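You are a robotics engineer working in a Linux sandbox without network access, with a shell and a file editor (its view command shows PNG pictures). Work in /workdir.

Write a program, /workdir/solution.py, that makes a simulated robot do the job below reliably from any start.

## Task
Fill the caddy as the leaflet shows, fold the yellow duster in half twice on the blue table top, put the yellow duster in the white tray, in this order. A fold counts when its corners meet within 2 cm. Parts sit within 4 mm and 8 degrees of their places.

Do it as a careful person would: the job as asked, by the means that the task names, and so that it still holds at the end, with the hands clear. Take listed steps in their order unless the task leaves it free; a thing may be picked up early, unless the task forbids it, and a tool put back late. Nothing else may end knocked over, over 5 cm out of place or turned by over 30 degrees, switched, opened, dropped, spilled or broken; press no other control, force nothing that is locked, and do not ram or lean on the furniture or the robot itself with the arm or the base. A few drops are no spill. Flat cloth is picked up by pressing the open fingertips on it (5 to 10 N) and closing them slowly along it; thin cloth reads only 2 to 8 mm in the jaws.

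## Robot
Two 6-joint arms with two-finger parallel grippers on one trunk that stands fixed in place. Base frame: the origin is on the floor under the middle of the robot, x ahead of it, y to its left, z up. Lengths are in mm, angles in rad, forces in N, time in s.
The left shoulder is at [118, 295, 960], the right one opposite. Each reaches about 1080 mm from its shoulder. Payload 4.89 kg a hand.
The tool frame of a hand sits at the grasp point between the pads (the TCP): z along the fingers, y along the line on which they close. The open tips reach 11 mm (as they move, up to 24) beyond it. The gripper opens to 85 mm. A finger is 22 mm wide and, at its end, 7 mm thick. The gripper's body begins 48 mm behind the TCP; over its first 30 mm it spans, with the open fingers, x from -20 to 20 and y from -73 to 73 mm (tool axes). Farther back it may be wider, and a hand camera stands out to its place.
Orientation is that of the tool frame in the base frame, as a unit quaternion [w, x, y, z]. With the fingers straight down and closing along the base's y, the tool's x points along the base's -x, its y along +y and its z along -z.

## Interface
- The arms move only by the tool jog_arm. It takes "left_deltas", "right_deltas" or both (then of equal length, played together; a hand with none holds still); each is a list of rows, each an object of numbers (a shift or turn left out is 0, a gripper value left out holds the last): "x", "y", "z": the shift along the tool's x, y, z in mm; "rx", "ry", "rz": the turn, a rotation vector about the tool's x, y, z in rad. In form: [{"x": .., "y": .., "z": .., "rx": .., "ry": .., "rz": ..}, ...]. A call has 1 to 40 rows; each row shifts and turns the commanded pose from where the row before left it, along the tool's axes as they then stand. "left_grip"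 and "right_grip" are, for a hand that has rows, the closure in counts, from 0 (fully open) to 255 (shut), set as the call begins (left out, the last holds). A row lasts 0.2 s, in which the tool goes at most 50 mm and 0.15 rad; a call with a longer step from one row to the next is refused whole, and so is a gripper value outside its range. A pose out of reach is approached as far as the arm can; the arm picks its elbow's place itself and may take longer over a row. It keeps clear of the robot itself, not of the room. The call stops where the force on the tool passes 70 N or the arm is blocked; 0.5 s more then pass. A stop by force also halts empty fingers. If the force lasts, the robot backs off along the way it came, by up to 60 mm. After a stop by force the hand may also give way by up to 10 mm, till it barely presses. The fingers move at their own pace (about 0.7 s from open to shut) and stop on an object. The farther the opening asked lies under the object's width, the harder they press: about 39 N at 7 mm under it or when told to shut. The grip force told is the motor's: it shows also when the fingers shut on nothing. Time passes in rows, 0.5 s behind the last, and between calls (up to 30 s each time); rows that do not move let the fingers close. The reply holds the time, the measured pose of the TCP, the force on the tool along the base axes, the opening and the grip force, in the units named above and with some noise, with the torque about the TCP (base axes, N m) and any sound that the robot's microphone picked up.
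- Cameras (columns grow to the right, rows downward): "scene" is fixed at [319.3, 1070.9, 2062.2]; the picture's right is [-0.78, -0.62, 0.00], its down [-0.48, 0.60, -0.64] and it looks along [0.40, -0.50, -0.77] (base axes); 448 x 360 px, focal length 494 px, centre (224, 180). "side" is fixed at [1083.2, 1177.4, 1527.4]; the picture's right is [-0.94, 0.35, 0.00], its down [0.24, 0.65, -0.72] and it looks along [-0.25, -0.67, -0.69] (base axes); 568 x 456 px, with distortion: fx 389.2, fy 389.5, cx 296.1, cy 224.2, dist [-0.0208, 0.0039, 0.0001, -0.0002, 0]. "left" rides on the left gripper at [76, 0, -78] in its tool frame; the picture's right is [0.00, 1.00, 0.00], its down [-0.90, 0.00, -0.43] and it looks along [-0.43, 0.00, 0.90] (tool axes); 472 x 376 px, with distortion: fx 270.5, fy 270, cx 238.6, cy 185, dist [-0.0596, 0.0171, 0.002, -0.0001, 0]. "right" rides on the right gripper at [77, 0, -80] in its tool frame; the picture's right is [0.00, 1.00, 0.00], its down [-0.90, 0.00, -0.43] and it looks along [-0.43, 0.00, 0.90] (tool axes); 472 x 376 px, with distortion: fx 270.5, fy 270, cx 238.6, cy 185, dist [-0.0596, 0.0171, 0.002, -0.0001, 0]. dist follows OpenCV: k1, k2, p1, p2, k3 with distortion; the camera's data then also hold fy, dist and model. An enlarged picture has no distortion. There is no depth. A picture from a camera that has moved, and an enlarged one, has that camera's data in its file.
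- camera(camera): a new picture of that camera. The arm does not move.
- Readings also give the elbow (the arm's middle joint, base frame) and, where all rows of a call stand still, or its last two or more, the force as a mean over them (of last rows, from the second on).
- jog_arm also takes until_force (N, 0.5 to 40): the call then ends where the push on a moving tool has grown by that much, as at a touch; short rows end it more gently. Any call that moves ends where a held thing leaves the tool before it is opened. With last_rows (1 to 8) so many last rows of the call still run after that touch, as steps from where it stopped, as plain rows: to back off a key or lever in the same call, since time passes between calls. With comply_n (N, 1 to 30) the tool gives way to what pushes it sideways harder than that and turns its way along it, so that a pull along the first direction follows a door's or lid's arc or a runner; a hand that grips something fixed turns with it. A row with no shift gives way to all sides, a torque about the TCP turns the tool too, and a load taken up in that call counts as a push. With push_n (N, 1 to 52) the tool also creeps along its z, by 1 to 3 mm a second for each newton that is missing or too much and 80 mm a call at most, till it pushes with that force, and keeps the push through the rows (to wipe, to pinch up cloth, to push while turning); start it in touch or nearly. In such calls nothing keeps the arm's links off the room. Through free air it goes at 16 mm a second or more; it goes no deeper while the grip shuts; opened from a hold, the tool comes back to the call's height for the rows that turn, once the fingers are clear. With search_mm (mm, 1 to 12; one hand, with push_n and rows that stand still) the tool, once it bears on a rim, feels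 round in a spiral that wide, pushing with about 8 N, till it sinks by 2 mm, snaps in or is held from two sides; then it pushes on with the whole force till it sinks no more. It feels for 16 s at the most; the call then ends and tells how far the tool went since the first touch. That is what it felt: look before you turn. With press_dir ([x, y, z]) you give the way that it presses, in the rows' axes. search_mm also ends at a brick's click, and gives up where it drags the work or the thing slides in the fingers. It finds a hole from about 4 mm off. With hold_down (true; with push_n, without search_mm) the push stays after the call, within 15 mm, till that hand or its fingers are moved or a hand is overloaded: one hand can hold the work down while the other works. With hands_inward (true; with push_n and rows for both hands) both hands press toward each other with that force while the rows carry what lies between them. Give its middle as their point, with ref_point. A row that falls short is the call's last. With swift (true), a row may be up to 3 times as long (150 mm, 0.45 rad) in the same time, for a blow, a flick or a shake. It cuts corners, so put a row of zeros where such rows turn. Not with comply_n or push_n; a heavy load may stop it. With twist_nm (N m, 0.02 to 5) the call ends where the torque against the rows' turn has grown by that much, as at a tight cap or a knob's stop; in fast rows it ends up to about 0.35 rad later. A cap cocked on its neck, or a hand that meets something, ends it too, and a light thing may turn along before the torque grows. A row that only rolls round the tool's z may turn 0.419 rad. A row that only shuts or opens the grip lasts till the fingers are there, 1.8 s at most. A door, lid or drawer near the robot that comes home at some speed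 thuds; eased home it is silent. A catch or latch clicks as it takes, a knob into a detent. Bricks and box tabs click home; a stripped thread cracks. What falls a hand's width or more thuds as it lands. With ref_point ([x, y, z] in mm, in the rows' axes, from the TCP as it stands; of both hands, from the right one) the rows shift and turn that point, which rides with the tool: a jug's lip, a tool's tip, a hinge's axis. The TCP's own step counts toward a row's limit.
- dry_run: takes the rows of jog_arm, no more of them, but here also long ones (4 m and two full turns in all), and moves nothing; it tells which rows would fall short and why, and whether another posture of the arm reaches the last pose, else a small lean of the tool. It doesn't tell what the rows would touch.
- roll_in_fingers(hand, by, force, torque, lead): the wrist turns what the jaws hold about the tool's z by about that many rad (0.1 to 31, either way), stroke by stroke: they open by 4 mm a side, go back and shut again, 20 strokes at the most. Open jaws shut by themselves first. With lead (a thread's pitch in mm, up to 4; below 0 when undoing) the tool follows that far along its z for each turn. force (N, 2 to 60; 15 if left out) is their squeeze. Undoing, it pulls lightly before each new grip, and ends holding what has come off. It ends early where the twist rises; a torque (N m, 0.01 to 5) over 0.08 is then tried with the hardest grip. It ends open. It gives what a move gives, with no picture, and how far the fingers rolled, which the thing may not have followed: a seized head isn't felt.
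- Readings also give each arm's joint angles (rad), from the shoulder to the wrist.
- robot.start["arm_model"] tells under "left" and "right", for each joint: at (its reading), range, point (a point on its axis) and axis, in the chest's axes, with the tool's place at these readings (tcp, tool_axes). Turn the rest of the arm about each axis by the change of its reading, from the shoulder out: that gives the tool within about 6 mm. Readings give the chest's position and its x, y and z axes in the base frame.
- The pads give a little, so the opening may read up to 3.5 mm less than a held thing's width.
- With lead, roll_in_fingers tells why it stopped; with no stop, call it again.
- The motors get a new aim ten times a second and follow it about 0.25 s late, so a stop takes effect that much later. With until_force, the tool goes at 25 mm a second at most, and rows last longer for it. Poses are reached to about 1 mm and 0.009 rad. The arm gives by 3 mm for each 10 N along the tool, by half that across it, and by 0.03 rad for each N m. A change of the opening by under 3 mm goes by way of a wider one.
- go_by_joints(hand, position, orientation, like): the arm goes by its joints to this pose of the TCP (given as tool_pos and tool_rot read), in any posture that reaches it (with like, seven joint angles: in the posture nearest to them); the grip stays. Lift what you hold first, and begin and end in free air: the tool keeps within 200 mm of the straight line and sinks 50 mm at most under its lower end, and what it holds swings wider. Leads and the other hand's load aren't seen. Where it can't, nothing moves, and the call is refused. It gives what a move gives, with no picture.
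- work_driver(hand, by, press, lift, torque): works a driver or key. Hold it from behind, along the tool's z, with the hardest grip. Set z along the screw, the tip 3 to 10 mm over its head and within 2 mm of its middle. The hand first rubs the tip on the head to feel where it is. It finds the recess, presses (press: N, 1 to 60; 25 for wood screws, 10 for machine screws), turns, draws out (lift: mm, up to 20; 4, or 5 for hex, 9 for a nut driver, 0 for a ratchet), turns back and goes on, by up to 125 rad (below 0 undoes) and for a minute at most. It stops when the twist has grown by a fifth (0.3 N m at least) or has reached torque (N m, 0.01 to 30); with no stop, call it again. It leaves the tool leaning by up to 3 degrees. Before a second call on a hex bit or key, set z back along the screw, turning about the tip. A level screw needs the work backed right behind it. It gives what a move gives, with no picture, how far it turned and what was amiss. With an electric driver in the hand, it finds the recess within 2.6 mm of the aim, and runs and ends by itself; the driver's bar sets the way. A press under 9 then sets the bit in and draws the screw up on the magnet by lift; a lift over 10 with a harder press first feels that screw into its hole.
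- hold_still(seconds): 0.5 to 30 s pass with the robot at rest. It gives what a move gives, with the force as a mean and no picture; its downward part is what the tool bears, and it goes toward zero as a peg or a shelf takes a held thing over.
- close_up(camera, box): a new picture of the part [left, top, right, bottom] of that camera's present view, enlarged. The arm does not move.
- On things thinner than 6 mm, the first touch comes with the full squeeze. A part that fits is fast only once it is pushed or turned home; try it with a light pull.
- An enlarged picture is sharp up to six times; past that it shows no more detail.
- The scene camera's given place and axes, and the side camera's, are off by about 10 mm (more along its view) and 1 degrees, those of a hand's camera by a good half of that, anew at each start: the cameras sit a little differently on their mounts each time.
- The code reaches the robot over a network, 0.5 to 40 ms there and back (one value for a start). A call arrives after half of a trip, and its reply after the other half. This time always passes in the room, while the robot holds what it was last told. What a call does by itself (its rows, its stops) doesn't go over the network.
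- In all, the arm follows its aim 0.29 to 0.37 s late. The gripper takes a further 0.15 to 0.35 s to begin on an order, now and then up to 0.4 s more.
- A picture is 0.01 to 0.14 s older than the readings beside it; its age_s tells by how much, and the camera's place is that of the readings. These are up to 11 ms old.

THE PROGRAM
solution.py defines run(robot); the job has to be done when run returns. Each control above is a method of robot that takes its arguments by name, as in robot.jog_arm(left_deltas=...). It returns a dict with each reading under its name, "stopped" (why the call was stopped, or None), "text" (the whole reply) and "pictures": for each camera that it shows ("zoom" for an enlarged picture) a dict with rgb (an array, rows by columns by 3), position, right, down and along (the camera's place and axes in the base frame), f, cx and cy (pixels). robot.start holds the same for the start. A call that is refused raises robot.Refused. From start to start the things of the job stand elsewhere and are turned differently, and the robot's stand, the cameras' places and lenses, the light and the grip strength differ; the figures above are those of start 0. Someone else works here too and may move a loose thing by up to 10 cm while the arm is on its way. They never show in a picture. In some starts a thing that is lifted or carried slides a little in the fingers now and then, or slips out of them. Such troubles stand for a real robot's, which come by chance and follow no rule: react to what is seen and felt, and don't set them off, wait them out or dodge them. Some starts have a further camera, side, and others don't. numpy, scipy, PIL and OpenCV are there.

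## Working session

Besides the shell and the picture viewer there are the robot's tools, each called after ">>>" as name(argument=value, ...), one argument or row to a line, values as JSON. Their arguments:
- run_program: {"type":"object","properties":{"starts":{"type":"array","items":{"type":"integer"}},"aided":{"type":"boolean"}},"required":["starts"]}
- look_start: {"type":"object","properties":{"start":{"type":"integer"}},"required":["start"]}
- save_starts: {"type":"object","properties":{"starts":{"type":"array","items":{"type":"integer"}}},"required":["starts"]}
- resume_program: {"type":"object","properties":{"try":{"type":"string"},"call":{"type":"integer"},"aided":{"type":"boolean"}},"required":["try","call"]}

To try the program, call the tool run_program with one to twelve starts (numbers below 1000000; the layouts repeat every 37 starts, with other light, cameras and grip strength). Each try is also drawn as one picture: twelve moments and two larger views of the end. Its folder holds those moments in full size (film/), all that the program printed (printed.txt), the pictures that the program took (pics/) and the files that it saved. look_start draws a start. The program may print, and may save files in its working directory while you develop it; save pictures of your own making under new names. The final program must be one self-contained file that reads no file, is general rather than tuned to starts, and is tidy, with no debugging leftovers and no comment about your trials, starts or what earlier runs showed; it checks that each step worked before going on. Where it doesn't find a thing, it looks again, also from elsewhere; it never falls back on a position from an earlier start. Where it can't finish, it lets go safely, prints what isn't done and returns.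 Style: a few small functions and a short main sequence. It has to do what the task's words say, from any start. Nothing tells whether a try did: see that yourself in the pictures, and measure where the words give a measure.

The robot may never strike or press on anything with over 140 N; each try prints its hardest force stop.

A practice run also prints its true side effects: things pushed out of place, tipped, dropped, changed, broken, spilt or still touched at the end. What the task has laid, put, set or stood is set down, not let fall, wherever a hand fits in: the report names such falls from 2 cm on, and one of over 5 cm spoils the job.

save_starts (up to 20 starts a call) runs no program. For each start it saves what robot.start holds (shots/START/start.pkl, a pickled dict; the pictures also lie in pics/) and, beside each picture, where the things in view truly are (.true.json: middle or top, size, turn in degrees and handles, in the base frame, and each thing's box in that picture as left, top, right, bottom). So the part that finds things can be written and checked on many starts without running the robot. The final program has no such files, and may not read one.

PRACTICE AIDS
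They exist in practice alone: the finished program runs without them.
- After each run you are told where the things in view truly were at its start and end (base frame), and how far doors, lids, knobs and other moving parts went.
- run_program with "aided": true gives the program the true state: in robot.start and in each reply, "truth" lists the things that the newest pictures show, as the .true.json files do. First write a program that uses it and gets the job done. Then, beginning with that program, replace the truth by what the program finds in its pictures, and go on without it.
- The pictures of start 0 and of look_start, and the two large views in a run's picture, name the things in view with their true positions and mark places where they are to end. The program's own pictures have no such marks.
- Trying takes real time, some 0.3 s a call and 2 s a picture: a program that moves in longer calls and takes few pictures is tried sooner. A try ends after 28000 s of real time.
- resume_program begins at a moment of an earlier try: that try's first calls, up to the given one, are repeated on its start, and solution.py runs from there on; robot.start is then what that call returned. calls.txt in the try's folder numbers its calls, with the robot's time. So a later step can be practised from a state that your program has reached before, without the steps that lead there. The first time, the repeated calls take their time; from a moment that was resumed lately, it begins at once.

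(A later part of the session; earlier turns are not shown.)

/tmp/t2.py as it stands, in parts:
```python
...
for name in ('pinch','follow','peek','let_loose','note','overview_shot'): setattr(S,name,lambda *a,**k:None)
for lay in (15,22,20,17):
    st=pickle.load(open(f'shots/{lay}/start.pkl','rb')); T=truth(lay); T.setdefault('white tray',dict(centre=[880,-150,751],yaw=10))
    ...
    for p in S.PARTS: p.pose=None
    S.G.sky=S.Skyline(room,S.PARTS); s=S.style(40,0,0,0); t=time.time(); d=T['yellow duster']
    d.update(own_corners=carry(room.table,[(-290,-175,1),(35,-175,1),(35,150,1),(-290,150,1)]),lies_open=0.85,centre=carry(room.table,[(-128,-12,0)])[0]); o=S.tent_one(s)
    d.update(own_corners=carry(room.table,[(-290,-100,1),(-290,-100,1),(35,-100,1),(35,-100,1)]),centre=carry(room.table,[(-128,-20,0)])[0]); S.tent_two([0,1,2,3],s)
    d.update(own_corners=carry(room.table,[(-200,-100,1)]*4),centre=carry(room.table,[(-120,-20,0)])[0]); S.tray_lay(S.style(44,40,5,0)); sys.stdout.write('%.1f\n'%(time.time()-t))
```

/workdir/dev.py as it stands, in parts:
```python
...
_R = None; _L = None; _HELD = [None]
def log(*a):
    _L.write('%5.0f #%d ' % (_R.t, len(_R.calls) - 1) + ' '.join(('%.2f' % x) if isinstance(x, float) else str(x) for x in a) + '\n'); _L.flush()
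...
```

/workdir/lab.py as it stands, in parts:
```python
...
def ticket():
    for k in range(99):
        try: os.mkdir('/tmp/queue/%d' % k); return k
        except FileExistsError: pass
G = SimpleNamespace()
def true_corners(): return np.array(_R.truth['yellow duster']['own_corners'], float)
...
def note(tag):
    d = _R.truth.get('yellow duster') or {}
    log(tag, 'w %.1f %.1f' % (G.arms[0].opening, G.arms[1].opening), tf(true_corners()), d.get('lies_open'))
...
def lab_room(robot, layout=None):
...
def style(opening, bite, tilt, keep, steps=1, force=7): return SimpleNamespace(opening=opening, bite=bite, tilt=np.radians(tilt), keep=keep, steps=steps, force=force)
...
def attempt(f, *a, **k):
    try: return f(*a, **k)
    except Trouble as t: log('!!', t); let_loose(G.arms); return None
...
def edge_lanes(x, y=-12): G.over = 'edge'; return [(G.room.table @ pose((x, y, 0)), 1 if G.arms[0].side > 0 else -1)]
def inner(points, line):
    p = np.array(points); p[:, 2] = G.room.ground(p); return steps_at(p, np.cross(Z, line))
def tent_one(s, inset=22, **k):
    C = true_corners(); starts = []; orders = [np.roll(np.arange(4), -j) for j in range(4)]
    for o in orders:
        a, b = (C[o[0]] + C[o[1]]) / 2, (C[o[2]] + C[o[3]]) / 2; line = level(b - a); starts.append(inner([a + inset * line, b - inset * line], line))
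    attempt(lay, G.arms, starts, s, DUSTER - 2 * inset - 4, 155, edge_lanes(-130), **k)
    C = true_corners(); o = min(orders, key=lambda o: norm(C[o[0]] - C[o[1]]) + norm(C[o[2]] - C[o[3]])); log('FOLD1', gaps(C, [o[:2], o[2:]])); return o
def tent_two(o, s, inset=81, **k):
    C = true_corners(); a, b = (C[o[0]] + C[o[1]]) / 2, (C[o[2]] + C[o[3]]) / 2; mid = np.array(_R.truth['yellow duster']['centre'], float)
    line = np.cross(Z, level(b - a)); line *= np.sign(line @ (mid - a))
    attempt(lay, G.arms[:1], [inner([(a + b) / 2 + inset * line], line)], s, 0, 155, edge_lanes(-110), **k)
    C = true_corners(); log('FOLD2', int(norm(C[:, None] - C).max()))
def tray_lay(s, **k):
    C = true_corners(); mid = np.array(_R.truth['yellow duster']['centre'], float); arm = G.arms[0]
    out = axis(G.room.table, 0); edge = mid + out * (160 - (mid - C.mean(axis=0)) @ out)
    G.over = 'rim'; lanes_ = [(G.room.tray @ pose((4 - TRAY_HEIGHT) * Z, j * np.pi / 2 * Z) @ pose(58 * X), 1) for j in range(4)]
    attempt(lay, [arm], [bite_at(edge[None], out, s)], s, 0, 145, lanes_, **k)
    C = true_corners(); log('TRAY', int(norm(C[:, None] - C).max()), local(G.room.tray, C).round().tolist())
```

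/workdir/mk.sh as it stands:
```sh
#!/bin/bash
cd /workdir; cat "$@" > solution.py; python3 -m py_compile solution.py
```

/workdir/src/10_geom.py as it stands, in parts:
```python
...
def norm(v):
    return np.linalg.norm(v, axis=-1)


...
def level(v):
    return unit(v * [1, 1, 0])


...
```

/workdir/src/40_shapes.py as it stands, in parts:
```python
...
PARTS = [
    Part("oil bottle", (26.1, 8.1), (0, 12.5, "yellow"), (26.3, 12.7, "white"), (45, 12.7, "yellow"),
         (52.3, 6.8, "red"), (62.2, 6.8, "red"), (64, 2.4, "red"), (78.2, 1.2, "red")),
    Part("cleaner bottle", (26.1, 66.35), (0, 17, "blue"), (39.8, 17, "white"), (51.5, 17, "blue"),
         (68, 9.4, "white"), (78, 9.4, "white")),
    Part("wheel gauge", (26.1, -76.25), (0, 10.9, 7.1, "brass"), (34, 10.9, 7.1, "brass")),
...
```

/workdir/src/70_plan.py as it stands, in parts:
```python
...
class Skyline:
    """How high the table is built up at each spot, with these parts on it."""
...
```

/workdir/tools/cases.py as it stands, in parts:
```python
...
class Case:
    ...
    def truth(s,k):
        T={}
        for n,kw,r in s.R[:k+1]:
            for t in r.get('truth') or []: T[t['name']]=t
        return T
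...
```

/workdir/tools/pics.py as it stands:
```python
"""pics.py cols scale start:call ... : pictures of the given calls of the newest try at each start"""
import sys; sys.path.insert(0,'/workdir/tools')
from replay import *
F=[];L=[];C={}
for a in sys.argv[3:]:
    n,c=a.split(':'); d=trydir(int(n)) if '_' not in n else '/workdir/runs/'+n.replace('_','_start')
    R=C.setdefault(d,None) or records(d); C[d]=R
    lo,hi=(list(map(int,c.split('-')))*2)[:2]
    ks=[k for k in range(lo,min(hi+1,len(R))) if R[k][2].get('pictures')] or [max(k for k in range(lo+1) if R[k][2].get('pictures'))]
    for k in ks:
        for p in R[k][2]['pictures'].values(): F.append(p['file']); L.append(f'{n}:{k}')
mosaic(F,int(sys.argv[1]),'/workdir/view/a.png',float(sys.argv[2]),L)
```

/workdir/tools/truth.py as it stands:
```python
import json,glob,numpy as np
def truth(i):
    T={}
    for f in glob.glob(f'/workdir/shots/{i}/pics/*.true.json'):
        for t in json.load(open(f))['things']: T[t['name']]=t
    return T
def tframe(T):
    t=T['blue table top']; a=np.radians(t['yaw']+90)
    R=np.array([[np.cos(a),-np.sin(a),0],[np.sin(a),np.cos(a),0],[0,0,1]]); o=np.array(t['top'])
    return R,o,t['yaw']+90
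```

View /workdir/view/a.png

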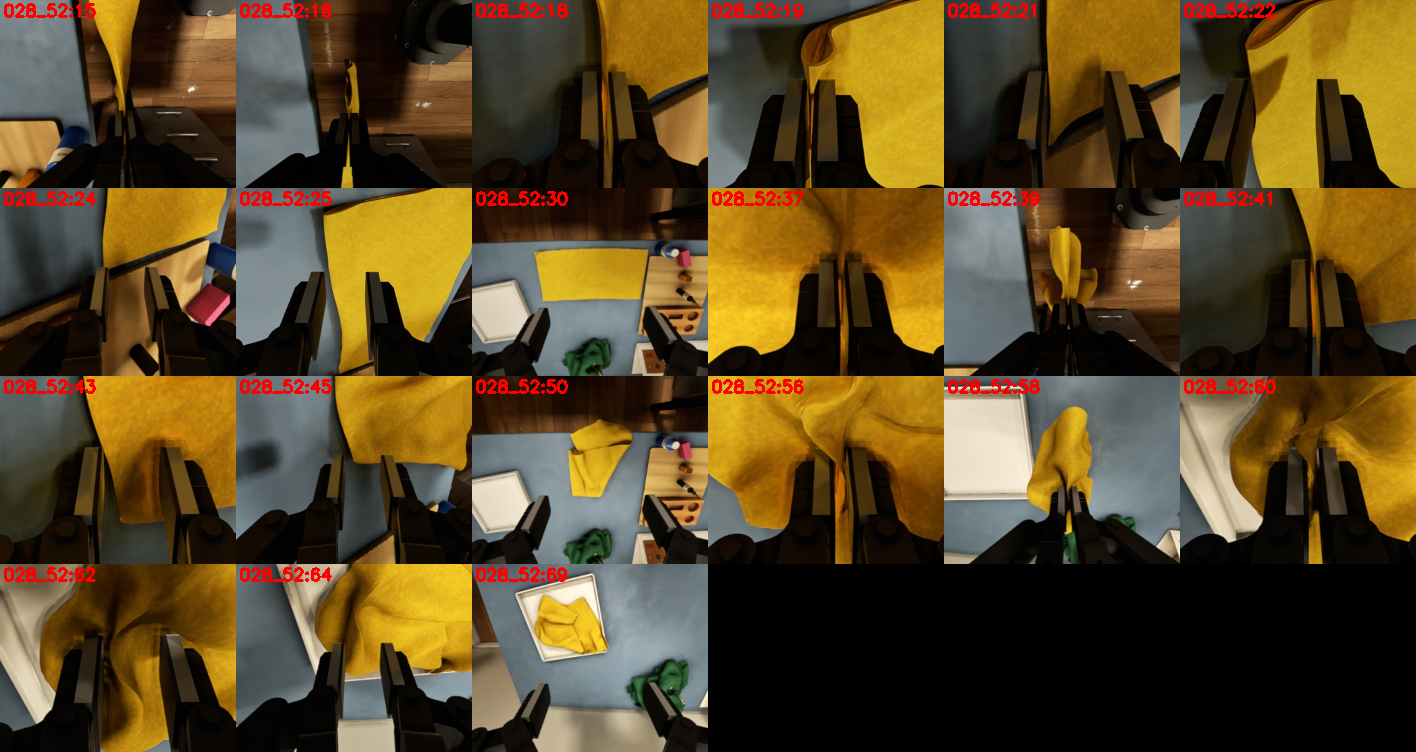

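```bash
cd /workdir
sed -i 's/edge_lanes(-130)/edge_lanes(-145)/; s/edge_lanes(-110)/edge_lanes(-125)/; s/@ pose(58 \* X), 1)/@ pose(40 * X), 1)/; s/s, 0, 145, lanes_/s, 0, 125, lanes_/' lab.py
cat > exp.py <<'E'

def _run(robot):
    k = ticket(); s = style(70, 0, 0, 0); log('variant', k)
    arms, room, T = lab_room(robot, 15)
    G.sky = Skyline(room, PARTS); note('flat')
    o = tent_one(s)
    tent_two(o, s, 75)
    C = true_corners()
    if norm(C[:, None] - C).max() < 60: tray_lay(style(70, 78, 0, 0))
E
rm -rf /tmp/queue; mkdir /tmp/queue; chmod 777 /tmp/queue; ./mk.sh src/[0-9]*.py dev.py lab.py exp.py
```

```text
(no output)
```

>>> resume_program(
  try="021_start52",
  call=70,
  aided=true,
)

```text
start 52: the program ran to its end; ended at 243 s after 69 calls; force stops 0; side effects: none; picture: runs/029_start52/film.png
truly, at the start (base frame, mm): cleaner bottle middle [593.0, 442.0, 779.0], turned -50.0 degrees; oil bottle middle [611.0, 381.0, 779.0], turned -110.0 degrees; graphite tube middle [730.0, 525.0, 794.0], turned -90.0 degrees; wheel gauge middle [678.0, 523.0, 766.0], turned 179.0 degrees; grease pot middle [706.0, 424.0, 766.0], turned 86.0 degrees; abrasive block middle [617.0, 504.0, 765.0], turned -155.0 degrees; wheel brush middle [604.0, 748.0, 758.0], turned -70.0 degrees; yellow duster middle [723.0, 195.0, 758.0], its own corners [[765.0, 220.0, 741.0], [810.0, 153.0, 763.0], [641.0, 191.0, 741.0], [654.0, 284.0, 741.0]], 23% lying open; blue table top top [880.0, 250.0, 740.0], turned -90.0 degrees; white tray inside top [815.0, -98.0, 744.0], turned -80.0 degrees; white tray middle [815.0, -98.0, 751.0], turned -80.0 degrees
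truly, at the end (base frame, mm): cleaner bottle middle [593.0, 442.0, 779.0], turned -50.0 degrees; oil bottle middle [750.0, 680.0, 779.0], turned -110.0 degrees; graphite tube middle [730.0, 525.0, 794.0], turned -90.0 degrees; wheel gauge middle [678.0, 523.0, 766.0], turned 179.0 degrees; grease pot middle [690.0, 680.0, 757.0], turned 86.0 degrees; abrasive block middle [617.0, 504.0, 765.0], turned -155.0 degrees; wheel brush middle [604.0, 748.0, 758.0], turned -70.0 degrees; yellow duster middle [822.0, -116.0, 756.0], its own corners [[744.0, -55.0, 750.0], [751.0, -50.0, 750.0], [739.0, -49.0, 754.0], [765.0, -36.0, 746.0]], 19% lying open; blue table top top [880.0, 250.0, 740.0], turned -90.0 degrees; white tray inside top [815.0, -98.0, 744.0], turned -80.0 degrees; white tray middle [815.0, -98.0, 751.0], turned -80.0 degrees
```

```bash
cd /workdir; cat runs/029_start52/log.txt; python3 tools/pics.py 7 0.45 029_52:10-99
```

```text
  132 #0 variant 0
  132 #1 layout 15
  132 #1 flat w 40.9 40.6 [[35,-205,18],[-284,-193,1],[-277,136,1],[57,122,11]] 0.99
  132 #1 lay [[-111,107,0],[-124,-177,0]] [[-145,126,12],[-145,-150,12]] [0,0,0,0,0,0,17,28,34] [0,0,0,0,0,0,17,28,21]
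  153 #10   weak [(4.0, 3.1)] [(4.0, 2.6)]
  153 #10 pinched w 4.0 2.3 [[7,-209,17],[-254,-192,1],[-246,138,1],[26,124,11]] 0.82
  159 #13 hung w 2.1 2.3 [[-337,-177,-88],[-351,-168,-86],[-357,154,-93],[-333,147,-87]] 0.11
  162 #16 laid w 2.1 2.3 [[-282,-180,1],[-279,-172,3],[-282,157,5],[-282,156,3]] 0.47
  164 #19 opened w 22.2 22.2 [[-282,-180,1],[-280,-172,3],[-282,157,5],[-282,156,3]] 0.49
  167 #25 loose w 22.2 22.2 [[-282,-180,1],[-280,-172,3],[-282,157,5],[-282,156,3]] 0.50
  177 #29 FOLD1 [8, 2]
  177 #29 lay [[-207,-10,0]] [[-125,-12,12]] [0,0,0,0,0,0,17,28,34]
  189 #35 pinched w 3.2 22.2 [[-282,-151,1],[-279,-142,3],[-287,124,4],[-287,123,3]] 0.42
  195 #37 hung w 3.2 22.2 [[-365,-77,-96],[-343,-65,-87],[-389,-74,-98],[-389,-48,-111]] 0.09
  198 #39 laid w 3.2 22.2 [[-262,-83,6],[-263,-78,4],[-266,-90,9],[-283,-62,2]] 0.26
  200 #41 opened w 21.9 22.2 [[-263,-83,6],[-263,-78,4],[-267,-90,9],[-283,-62,1]] 0.27
  203 #45 loose w 21.9 22.2 [[-263,-83,6],[-263,-78,4],[-267,-90,9],[-283,-62,1]] 0.27
  210 #49 FOLD2 33
  210 #49 lay [[-152,-5,0]] [[-58,-387,16]] [0,0,0,0,0,0,11,12,23]
  226 #55   weak [(6.3, 9.3)] [(6.3, 9.3)]
  226 #55 pinched w 6.3 22.2 [[-233,-86,7],[-234,-81,5],[-235,-91,10],[-254,-66,3]] 0.21
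  231 #57 hung w 5.3 22.2 [[-166,-156,44],[-158,-174,35],[-181,-137,54],[-162,-171,34]] 0.08
  234 #59 laid w 5.3 22.2 [[-137,-308,11],[-130,-304,10],[-141,-303,14],[-116,-288,7]] 0.18
  235 #61 opened w 22.0 22.2 [[-136,-305,10],[-129,-300,10],[-141,-298,14],[-115,-286,6]] 0.19
  238 #65 loose w 22.0 22.2 [[-136,-305,10],[-129,-300,10],[-141,-299,14],[-115,-286,6]] 0.19
  243 #69 TRAY 30 [[-55.0, -62.0, -12.0], [-58.0, -55.0, -12.0], [-61.0, -66.0, -8.0], [-70.0, -38.0, -16.0]]
  243 #69 end, cpu 2.50
```

View /workdir/view/a.png

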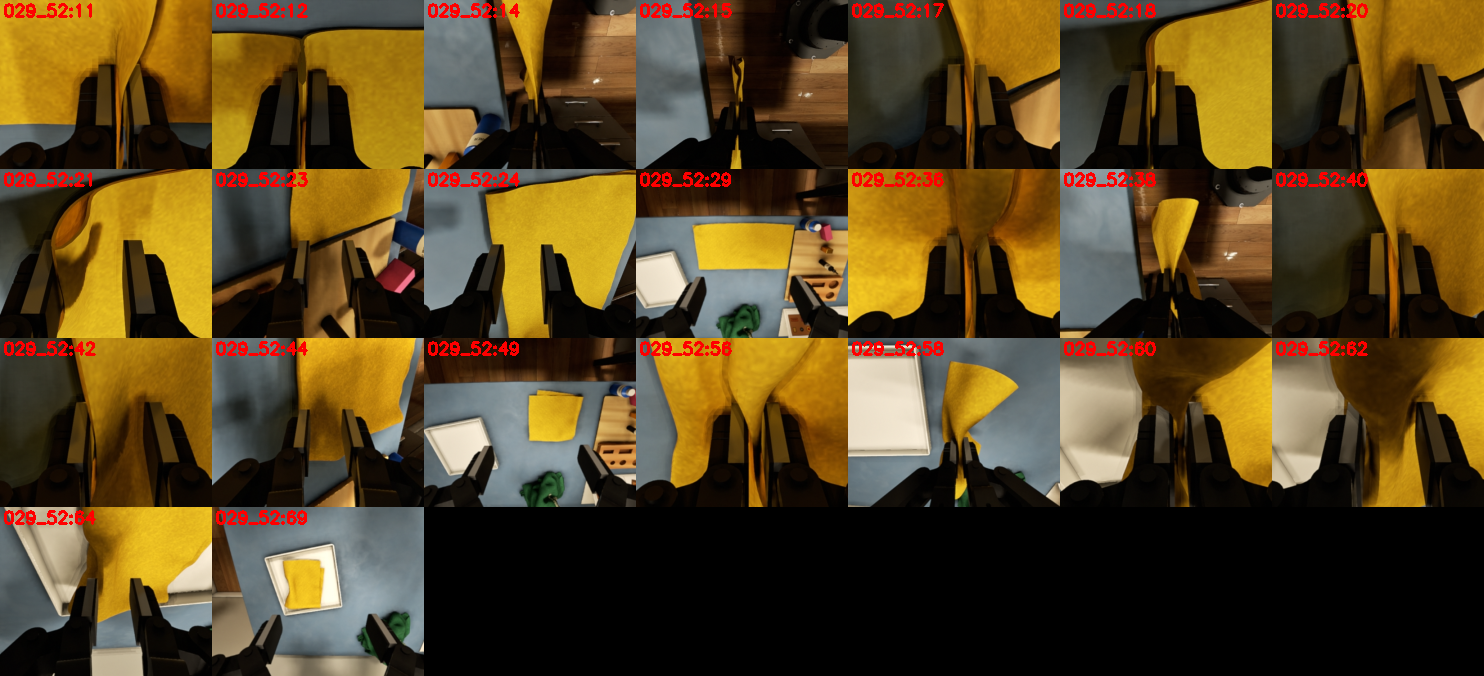

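```bash
cd /workdir
cat >> lab.py <<'E'
def tent_two2(o, s, inset=22, **k):
    C = true_corners(); a, b = (C[o[0]] + C[o[1]]) / 2, (C[o[2]] + C[o[3]]) / 2; mid = np.array(_R.truth['yellow duster']['centre'], float)
    line = np.cross(Z, level(b - a)); line *= np.sign(line @ (mid - a)); P = (a + b) / 2 + np.outer((inset, 160 - inset), line)
    attempt(lay, G.arms, [inner(P, line), inner(P[::-1], line)], s, 160 - 2 * inset - 2, 135, edge_lanes(-145, 20), **k)
    C = true_corners(); log('FOLD2', int(norm(C[:, None] - C).max()))
E
sed -i 's/@ pose(40 \* X), 1)/@ pose(G.tray_x * X), 1)/; s/s, 0, 125, lanes_/s, 0, 85 + G.tray_x, lanes_/' lab.py
cat > exp.py <<'E'

def _run(robot):
    s = style(70, 0, 0, 0); G.tray_x = 52
    arms, room, T = lab_room(robot, 15)
    G.sky = Skyline(room, PARTS); note('strip')
    tent_two2([0, 1, 2, 3], s)
    C = true_corners()
    if norm(C[:, None] - C).max() < 60: tray_lay(style(48, 43, 8, 0), tilt=0.2)
E
sed -i 's/S.tent_two(\[0,1,2,3\],s)/S.tent_two2([0,1,2,3],s)/; s/S.G.sky=S.Skyline/S.G.tray_x=52; S.G.sky=S.Skyline/; s/(-290,-100,1),(-290,-100,1),(35,-100,1),(35,-100,1)\]),centre=carry(room.table,\[(-128,-20,0)/(-282,-175,1),(-282,-175,1),(-282,155,1),(-282,155,1)]),centre=carry(room.table,[(-200,-10,0)/; s/(15,22,20,17)/(15,22,20,17,6,2,5)/' /tmp/t2.py; python3 /tmp/t2.py | grep -v "FOLD\|TRAY"; ./mk.sh src/[0-9]*.py dev.py lab.py exp.py
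```

```text
layout 15
lay [[-128,128,0],[-128,-153,0]] [[-145,126,12],[-145,-150,12]] [0,0,0,0,0,0,17,28,34] [0,0,0,0,0,0,17,28,21]
lay [[-144,-10,0],[-260,-10,0]] [[-145,77,12],[-145,-37,12]] [23,23,23,23,23,23,28,35,37] [23,23,15,23,23,23,28,35,35]
lay [[-58,-20,0]] [[-56,-399,16]] [5,5,5,2,0,0,11,17,23]
1.0
layout 22
lay [[-128,128,0],[-128,-153,0]] [[-145,126,12],[-145,-150,12]] [0,0,0,0,0,0,17,28,19] [8,8,15,0,0,0,17,13,9]
lay [[-144,-10,0],[-260,-10,0]] [[-145,77,12],[-145,-37,12]] [15,15,27,23,23,23,28,35,24] [23,23,15,23,23,23,28,19,30]
!! no way
1.0
layout 20
lay [[-128,128,0],[-128,-153,0]] [[-145,126,12],[-145,-150,12]] [0,0,0,0,0,0,17,28,34] [0,0,8,0,0,0,17,31,29]
lay [[-144,-10,0],[-260,-10,0]] [[-145,77,12],[-145,-37,12]] [23,23,23,23,23,23,28,35,37] [23,15,21,23,23,23,28,19,30]
lay [[-58,-20,0]] [[-101,-376,16]] [5,5,5,8,15,15,19,28,24]
0.8
layout 17
lay [[-127,-153,0],[-128,128,0]] [[-145,-150,12],[-145,127,12]] [0,0,0,0,0,0,17,28,34] [38,30,30,0,0,0,2,2,26]
lay [[-144,-10,0],[-260,-10,0]] [[-145,-37,12],[-145,77,12]] [23,23,23,23,23,23,28,35,37] [23,23,23,23,23,23,15,15,27]
lay [[-58,-20,0]] [[-141,-426,16]] [5,5,5,2,0,0,11,24,19]
0.6
layout 6
!! no way
!! no way
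lay [[-58,-20,0]] [[-137,-428,16]] [5,5,5,2,0,0,11,24,19]
0.7
layout 2
lay [[-127,-153,0],[-128,128,0]] [[-145,-150,12],[-145,127,12]] [0,0,0,0,0,0,17,28,34] [38,30,30,0,0,0,2,2,26]
lay [[-144,-10,0],[-260,-10,0]] [[-145,-37,12],[-145,77,12]] [23,23,23,23,23,23,28,35,37] [23,23,23,23,23,23,15,15,27]
lay [[-58,-20,0]] [[-121,-466,16]] [5,5,5,2,0,0,11,24,19]
0.7
layout 5
lay [[-127,-153,0],[-128,128,0]] [[-145,-150,12],[-145,127,12]] [0,0,0,0,0,0,17,28,34] [38,30,30,0,0,0,2,2,26]
lay [[-144,-10,0],[-260,-10,0]] [[-145,-37,12],[-145,77,12]] [23,23,23,23,23,23,28,35,37] [23,23,23,23,23,23,15,15,27]
lay [[-58,-20,0]] [[-121,-459,16]] [5,5,5,2,0,0,11,24,19]
0.8
```

>>> resume_program(
  try="029_start52",
  call=29,
  aided=true,
)

```text
start 52: the program ran to its end; ended at 87 s after 17 calls; force stops 0; side effects: none; picture: runs/030_start52/film.png
truly, at the start (base frame, mm): cleaner bottle middle [593.0, 442.0, 779.0], turned -50.0 degrees; oil bottle middle [611.0, 381.0, 779.0], turned -110.0 degrees; graphite tube middle [730.0, 525.0, 794.0], turned -90.0 degrees; wheel gauge middle [678.0, 523.0, 766.0], turned 179.0 degrees; grease pot middle [706.0, 424.0, 766.0], turned 86.0 degrees; abrasive block middle [617.0, 504.0, 765.0], turned -155.0 degrees; wheel brush middle [604.0, 748.0, 758.0], turned -70.0 degrees; yellow duster middle [723.0, 195.0, 758.0], its own corners [[765.0, 220.0, 741.0], [810.0, 153.0, 763.0], [641.0, 191.0, 741.0], [654.0, 284.0, 741.0]], 23% lying open; blue table top top [880.0, 250.0, 740.0], turned -90.0 degrees; white tray inside top [815.0, -98.0, 744.0], turned -80.0 degrees; white tray middle [815.0, -98.0, 751.0], turned -80.0 degrees
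truly, at the end (base frame, mm): cleaner bottle middle [593.0, 442.0, 779.0], turned -50.0 degrees; oil bottle middle [750.0, 680.0, 779.0], turned -110.0 degrees; graphite tube middle [730.0, 525.0, 794.0], turned -90.0 degrees; wheel gauge middle [678.0, 523.0, 766.0], turned 179.0 degrees; grease pot middle [690.0, 680.0, 757.0], turned 86.0 degrees; abrasive block middle [617.0, 504.0, 765.0], turned -155.0 degrees; wheel brush middle [604.0, 748.0, 758.0], turned -70.0 degrees; yellow duster middle [723.0, 194.0, 756.0], its own corners [[771.0, 223.0, 741.0], [807.0, 156.0, 767.0], [640.0, 191.0, 741.0], [645.0, 269.0, 742.0]], 22% lying open; blue table top top [880.0, 250.0, 740.0], turned -90.0 degrees; white tray inside top [815.0, -98.0, 744.0], turned -80.0 degrees; white tray middle [815.0, -98.0, 751.0], turned -80.0 degrees; small parts board middle [765.0, 520.0, 744.0], turned -90.0 degrees; track care caddy middle [848.0, 520.0, 760.0], turned -90.0 degrees; green t-shirt middle [1049.0, 220.0, 775.0], its own corners (two of the hem, then the upper outer ends) [[968.0, 225.0, 742.0], [1044.0, 243.0, 741.0], [1065.0, 122.0, 741.0], [988.0, 293.0, 743.0]], the middle of its top edge [1141.0, 167.0, 742.0], 18% lying open
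```

```bash
cd /workdir; cat runs/030_start52/log.txt; python3 tools/pics.py 7 0.45 030_52:2-99
```

```text
   58 #1 layout 15
   58 #1 strip w 40.9 39.8 [[-115,-30,1],[-71,-97,23],[-240,-58,1],[-227,34,3]] 0.23
   58 #1 lay [[-171,-58,0],[-211,-167,0]] [[-145,77,12],[-145,-37,12]] [23,23,23,23,23,23,28,35,37] [23,23,23,23,23,23,28,35,35]
   81 #12 pinched w 6.1 0.0 [[-120,-25,1],[-96,-95,28],[-240,-58,1],[-230,9,3]] 0.19
   81 #14 !! missed
   87 #17 loose w 39.9 40.2 [[-109,-27,1],[-73,-94,27],[-240,-59,1],[-235,19,2]] 0.22
   87 #17 FOLD2 199
   87 #17 end, cpu 1.82
```

View /workdir/view/a.png

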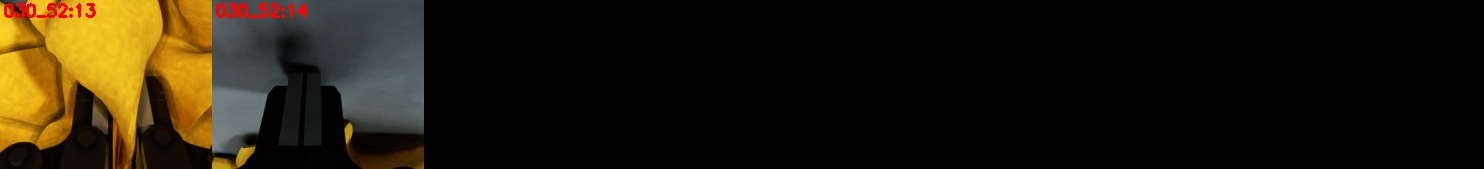

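```bash
cd /workdir; awk 'NR==1 || (NR>=68 && NR<=72) || (NR>=88 && NR<=108)' runs/029_start52/calls.txt | cut -c1-80; wc -l runs/029_start52/calls.txt
```

```text
1 1.5 s jog_arm
68 132.4 s jog_arm
69 132.4 s close_up
70 132.5 s close_up
71 132.6 s camera
72 135.5 s jog_arm
88 162.3 s close_up
89 163.6 s jog_arm
90 163.6 s close_up
91 163.6 s close_up
92 165.3 s jog_arm
93 165.3 s close_up
94 165.3 s close_up
95 166.6 s jog_arm
96 171.2 s jog_arm
97 175.9 s jog_arm
98 176.9 s hold_still
99 177.0 s camera
100 179.3 s jog_arm
101 180.5 s jog_arm
102 181.5 s jog_arm
103 182.6 s jog_arm
104 184.9 s jog_arm
105 188.9 s jog_arm
106 188.9 s close_up
107 194.8 s jog_arm
108 194.8 s close_up
139 runs/029_start52/calls.txt
```

>>> resume_program(
  try="029_start52",
  call=99,
  aided=true,
)

```text
start 52: the program ran to its end; ended at 254 s after 48 calls; force stops 0; side effects: none; picture: runs/031_start52/film.png
truly, at the start (base frame, mm): cleaner bottle middle [593.0, 442.0, 779.0], turned -50.0 degrees; oil bottle middle [611.0, 381.0, 779.0], turned -110.0 degrees; graphite tube middle [730.0, 525.0, 794.0], turned -90.0 degrees; wheel gauge middle [678.0, 523.0, 766.0], turned 179.0 degrees; grease pot middle [706.0, 424.0, 766.0], turned 86.0 degrees; abrasive block middle [617.0, 504.0, 765.0], turned -155.0 degrees; wheel brush middle [604.0, 748.0, 758.0], turned -70.0 degrees; yellow duster middle [723.0, 195.0, 758.0], its own corners [[765.0, 220.0, 741.0], [810.0, 153.0, 763.0], [641.0, 191.0, 741.0], [654.0, 284.0, 741.0]], 23% lying open; blue table top top [880.0, 250.0, 740.0], turned -90.0 degrees; white tray inside top [815.0, -98.0, 744.0], turned -80.0 degrees; white tray middle [815.0, -98.0, 751.0], turned -80.0 degrees
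truly, at the end (base frame, mm): cleaner bottle middle [593.0, 442.0, 779.0], turned -50.0 degrees; oil bottle middle [750.0, 680.0, 779.0], turned -110.0 degrees; graphite tube middle [730.0, 525.0, 794.0], turned -90.0 degrees; wheel gauge middle [678.0, 523.0, 766.0], turned 179.0 degrees; grease pot middle [690.0, 680.0, 757.0], turned 86.0 degrees; abrasive block middle [617.0, 504.0, 765.0], turned -155.0 degrees; wheel brush middle [604.0, 748.0, 758.0], turned -70.0 degrees; yellow duster middle [823.0, -99.0, 749.0], its own corners [[739.0, -24.0, 754.0], [751.0, -26.0, 753.0], [733.0, -34.0, 755.0], [734.0, -36.0, 753.0]], 25% lying open; blue table top top [880.0, 250.0, 740.0], turned -90.0 degrees; white tray inside top [815.0, -98.0, 744.0], turned -80.0 degrees; white tray middle [815.0, -98.0, 751.0], turned -80.0 degrees
```

```bash
cd /workdir; cat runs/031_start52/log.txt; python3 tools/pics.py 7 0.45 031_52:2-99
```

```text
  177 #1 layout 15
  177 #1 strip w 85.3 22.4 [[-282,-180,1],[-280,-172,3],[-282,157,5],[-282,156,3]] 0.50
  177 #1 lay [[-144,-9,0],[-260,-10,0]] [[-145,77,12],[-145,-37,12]] [23,23,23,23,23,23,28,35,37] [23,23,15,23,23,23,28,35,35]
  202 #11   weak [(4.2, 5.9)] [(4.2, 6.2)]
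  202 #11 pinched w 4.2 4.6 [[-278,-148,1],[-276,-140,3],[-279,130,4],[-279,130,3]] 0.42
  208 #14 hung w 4.1 3.8 [[-359,-66,-94],[-355,-58,-78],[-371,-69,-90],[-364,-62,-92]] 0.07
  211 #17 laid w 4.1 3.8 [[-279,-69,6],[-272,-68,3],[-281,-70,10],[-279,-68,8]] 0.23
  213 #20 opened w 21.8 22.2 [[-280,-68,6],[-273,-68,3],[-282,-70,10],[-280,-68,8]] 0.24
  216 #26 loose w 21.8 22.2 [[-280,-68,6],[-273,-68,4],[-282,-70,10],[-280,-68,8]] 0.25
  226 #30 FOLD2 11
  226 #30 lay [[-138,13,0]] [[-56,-399,16]] [8,8,7,3,0,0,4,7,15]
  236 #34 pinched w 4.0 22.2 [[-268,-69,8],[-261,-68,4],[-261,-70,9],[-263,-68,8]] 0.23
  241 #36 hung w 4.0 22.2 [[-148,-188,1],[-144,-213,1],[-164,-180,12],[-152,-191,11]] 0.08
  245 #38 laid w 4.0 22.2 [[-142,-274,14],[-129,-277,13],[-147,-285,15],[-146,-286,12]] 0.23
  246 #40 opened w 21.8 22.2 [[-141,-274,14],[-129,-276,13],[-147,-284,15],[-146,-286,12]] 0.24
  249 #44 loose w 21.8 22.2 [[-141,-274,14],[-129,-276,13],[-147,-284,15],[-146,-286,13]] 0.25
  254 #48 TRAY 19 [[-86.0, -62.0, -8.0], [-82.0, -51.0, -9.0], [-77.0, -70.0, -7.0], [-75.0, -69.0, -9.0]]
  254 #48 end, cpu 2.44
```

View /workdir/view/a.png

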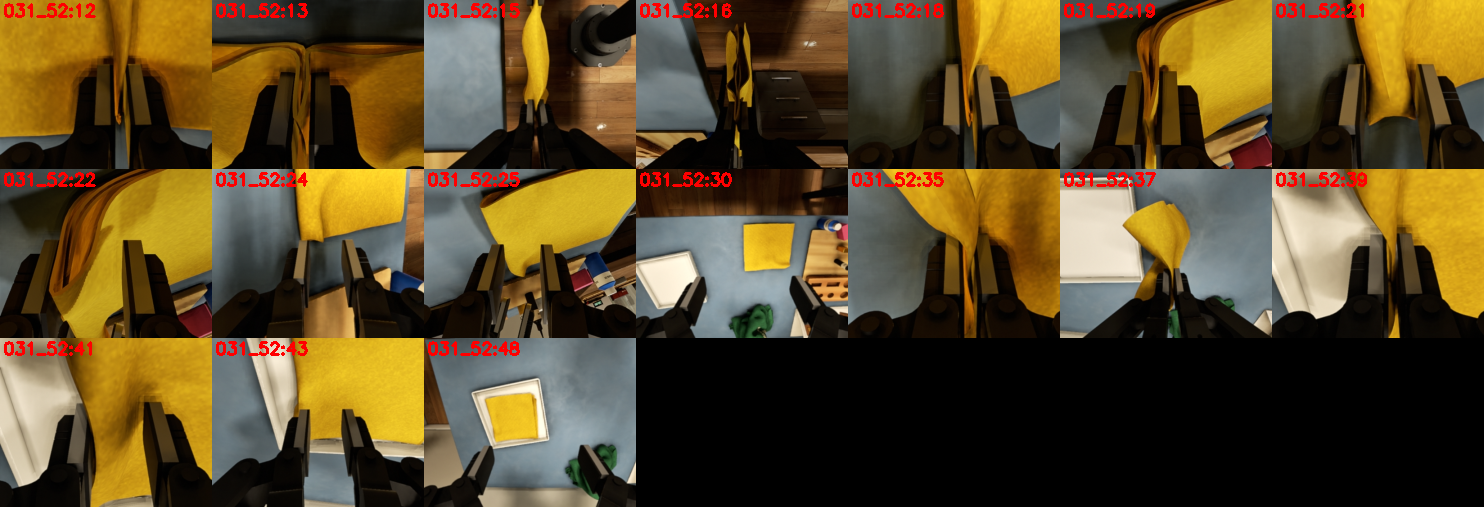

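```bash
cd /workdir; python3 tools/pics.py 3 1.0 031_52:30 031_52:35 031_52:37 031_52:39 031_52:41 031_52:48; sed -n '127,131p' runs/031_start52/calls.txt
```

```text
127 225.2 s jog_arm
128 226.2 s hold_still
129 226.3 s camera
130 230.6 s jog_arm
131 231.9 s jog_arm
```

View /workdir/view/a.png

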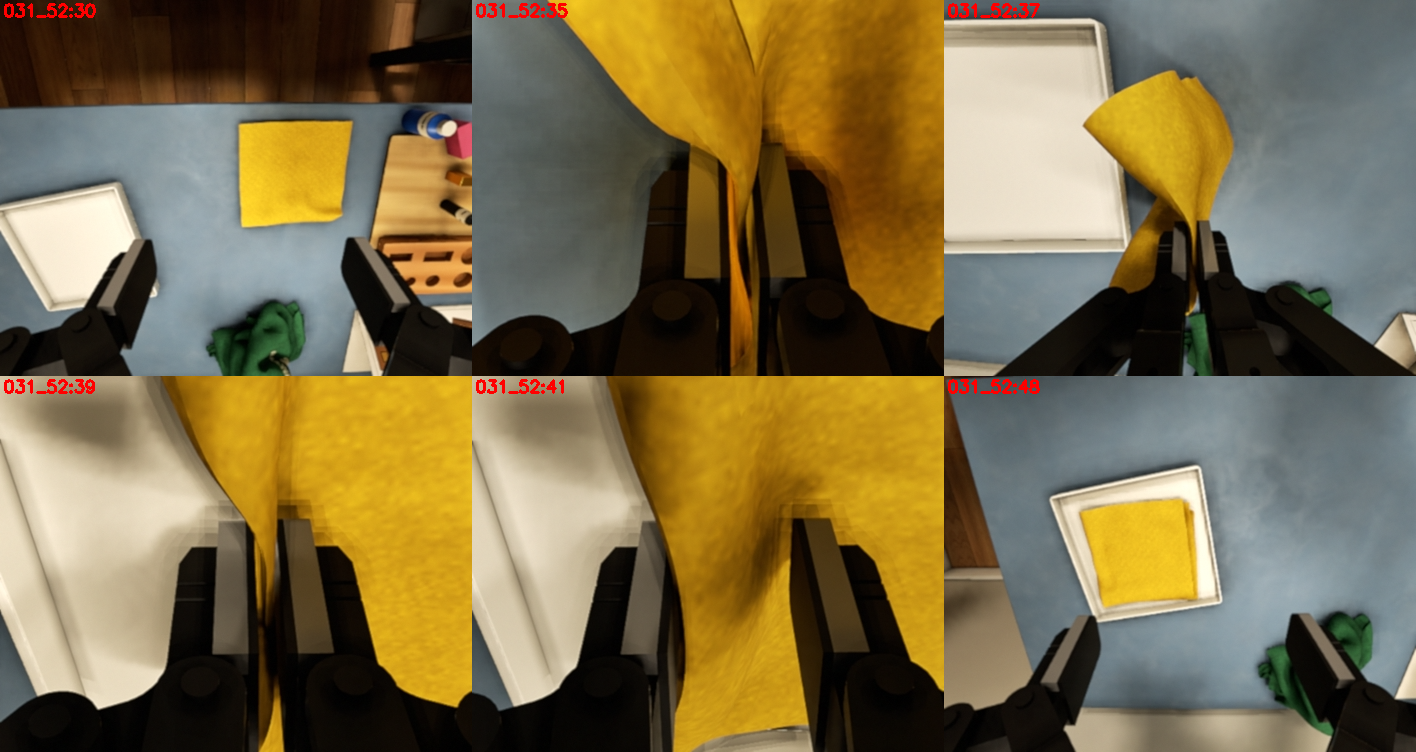

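```bash
cd /workdir
for d in runs/019_* runs/021_*; do echo $(basename $d) $(grep -c " pinched" $d/log.txt) $(grep -c "left the tool" $d/log.txt) $(grep -B1 "stop:.*left the tool" $d/log.txt | cut -c1-50 | tr '\n' '|' | tr -s ' '); done; python3 tools/calls.py 021_17 57 62
```

```text
019_start151 1 2 159 #94 plan 5.72 tilts 29 59 open 41.40 41.40| 181 #106 stop: stopped in row 7 (left hand): t|
019_start154 2 0
019_start163 2 0
019_start165 1 0
019_start168 4 0
019_start170 0 0
019_start174 6 0
019_start176 1 0
019_start191 6 0
019_start213 0 0
021_start15 2 0
021_start17 2 2 138 #57 pinched w 5.9 3.2 [[-209,50,1],[-1,101,7| 147 #61 stop: stopped in row 3 (left hand): th|
021_start20 1 0
021_start22 0 0
021_start52 2 0
021_start54 0 0
021_start57 1 0
021_start59 0 0
021_start89 2 0
021_start91 5 0
021_start94 1 0
021_start96 0 0
57 138.4 {'push_n': 7, 'right': 5, 'right_grip': 255, 'left': 5, 'left_grip': 255}  l tip[-197.7   35.5    5.9] w3.2 g8 F[ 0.3 -1.1  7.4] r tip[-238.5 -150.3    8.9] w5.9 g30 F[2.6 0.1 8.7] 
60 145.0 {'right': 30, 'left': 30}  l tip[-236.7  162.8  334.5] w2.5 g5 F[ 1.9 -2.6 -0.4] r tip[ 14.6 164.3 330.8] w4.0 g23 F[-1.7  0.9 -0.7] 
61 146.6 {'right': 3, 'left': 3}  l tip[-251.   161.4  311.3] w0.0 g27 F[1.  0.9 0. ] r tip[ 28.5 161.4 306.1] w4.0 g23 F[-0.1  0.5 -0.5] stopped in row 3 (left ha
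62 148.0 {'right': 1, 'right_grip': 135, 'left': 1, 'left_grip': 135}  l tip[-251.5  161.4  312.9] w40.3 g0 F[0.1 0.6 0.3] r tip[ 28.5 161.4 307.8] w40.0 g0 F[0.6 0.3 0. ] 
```

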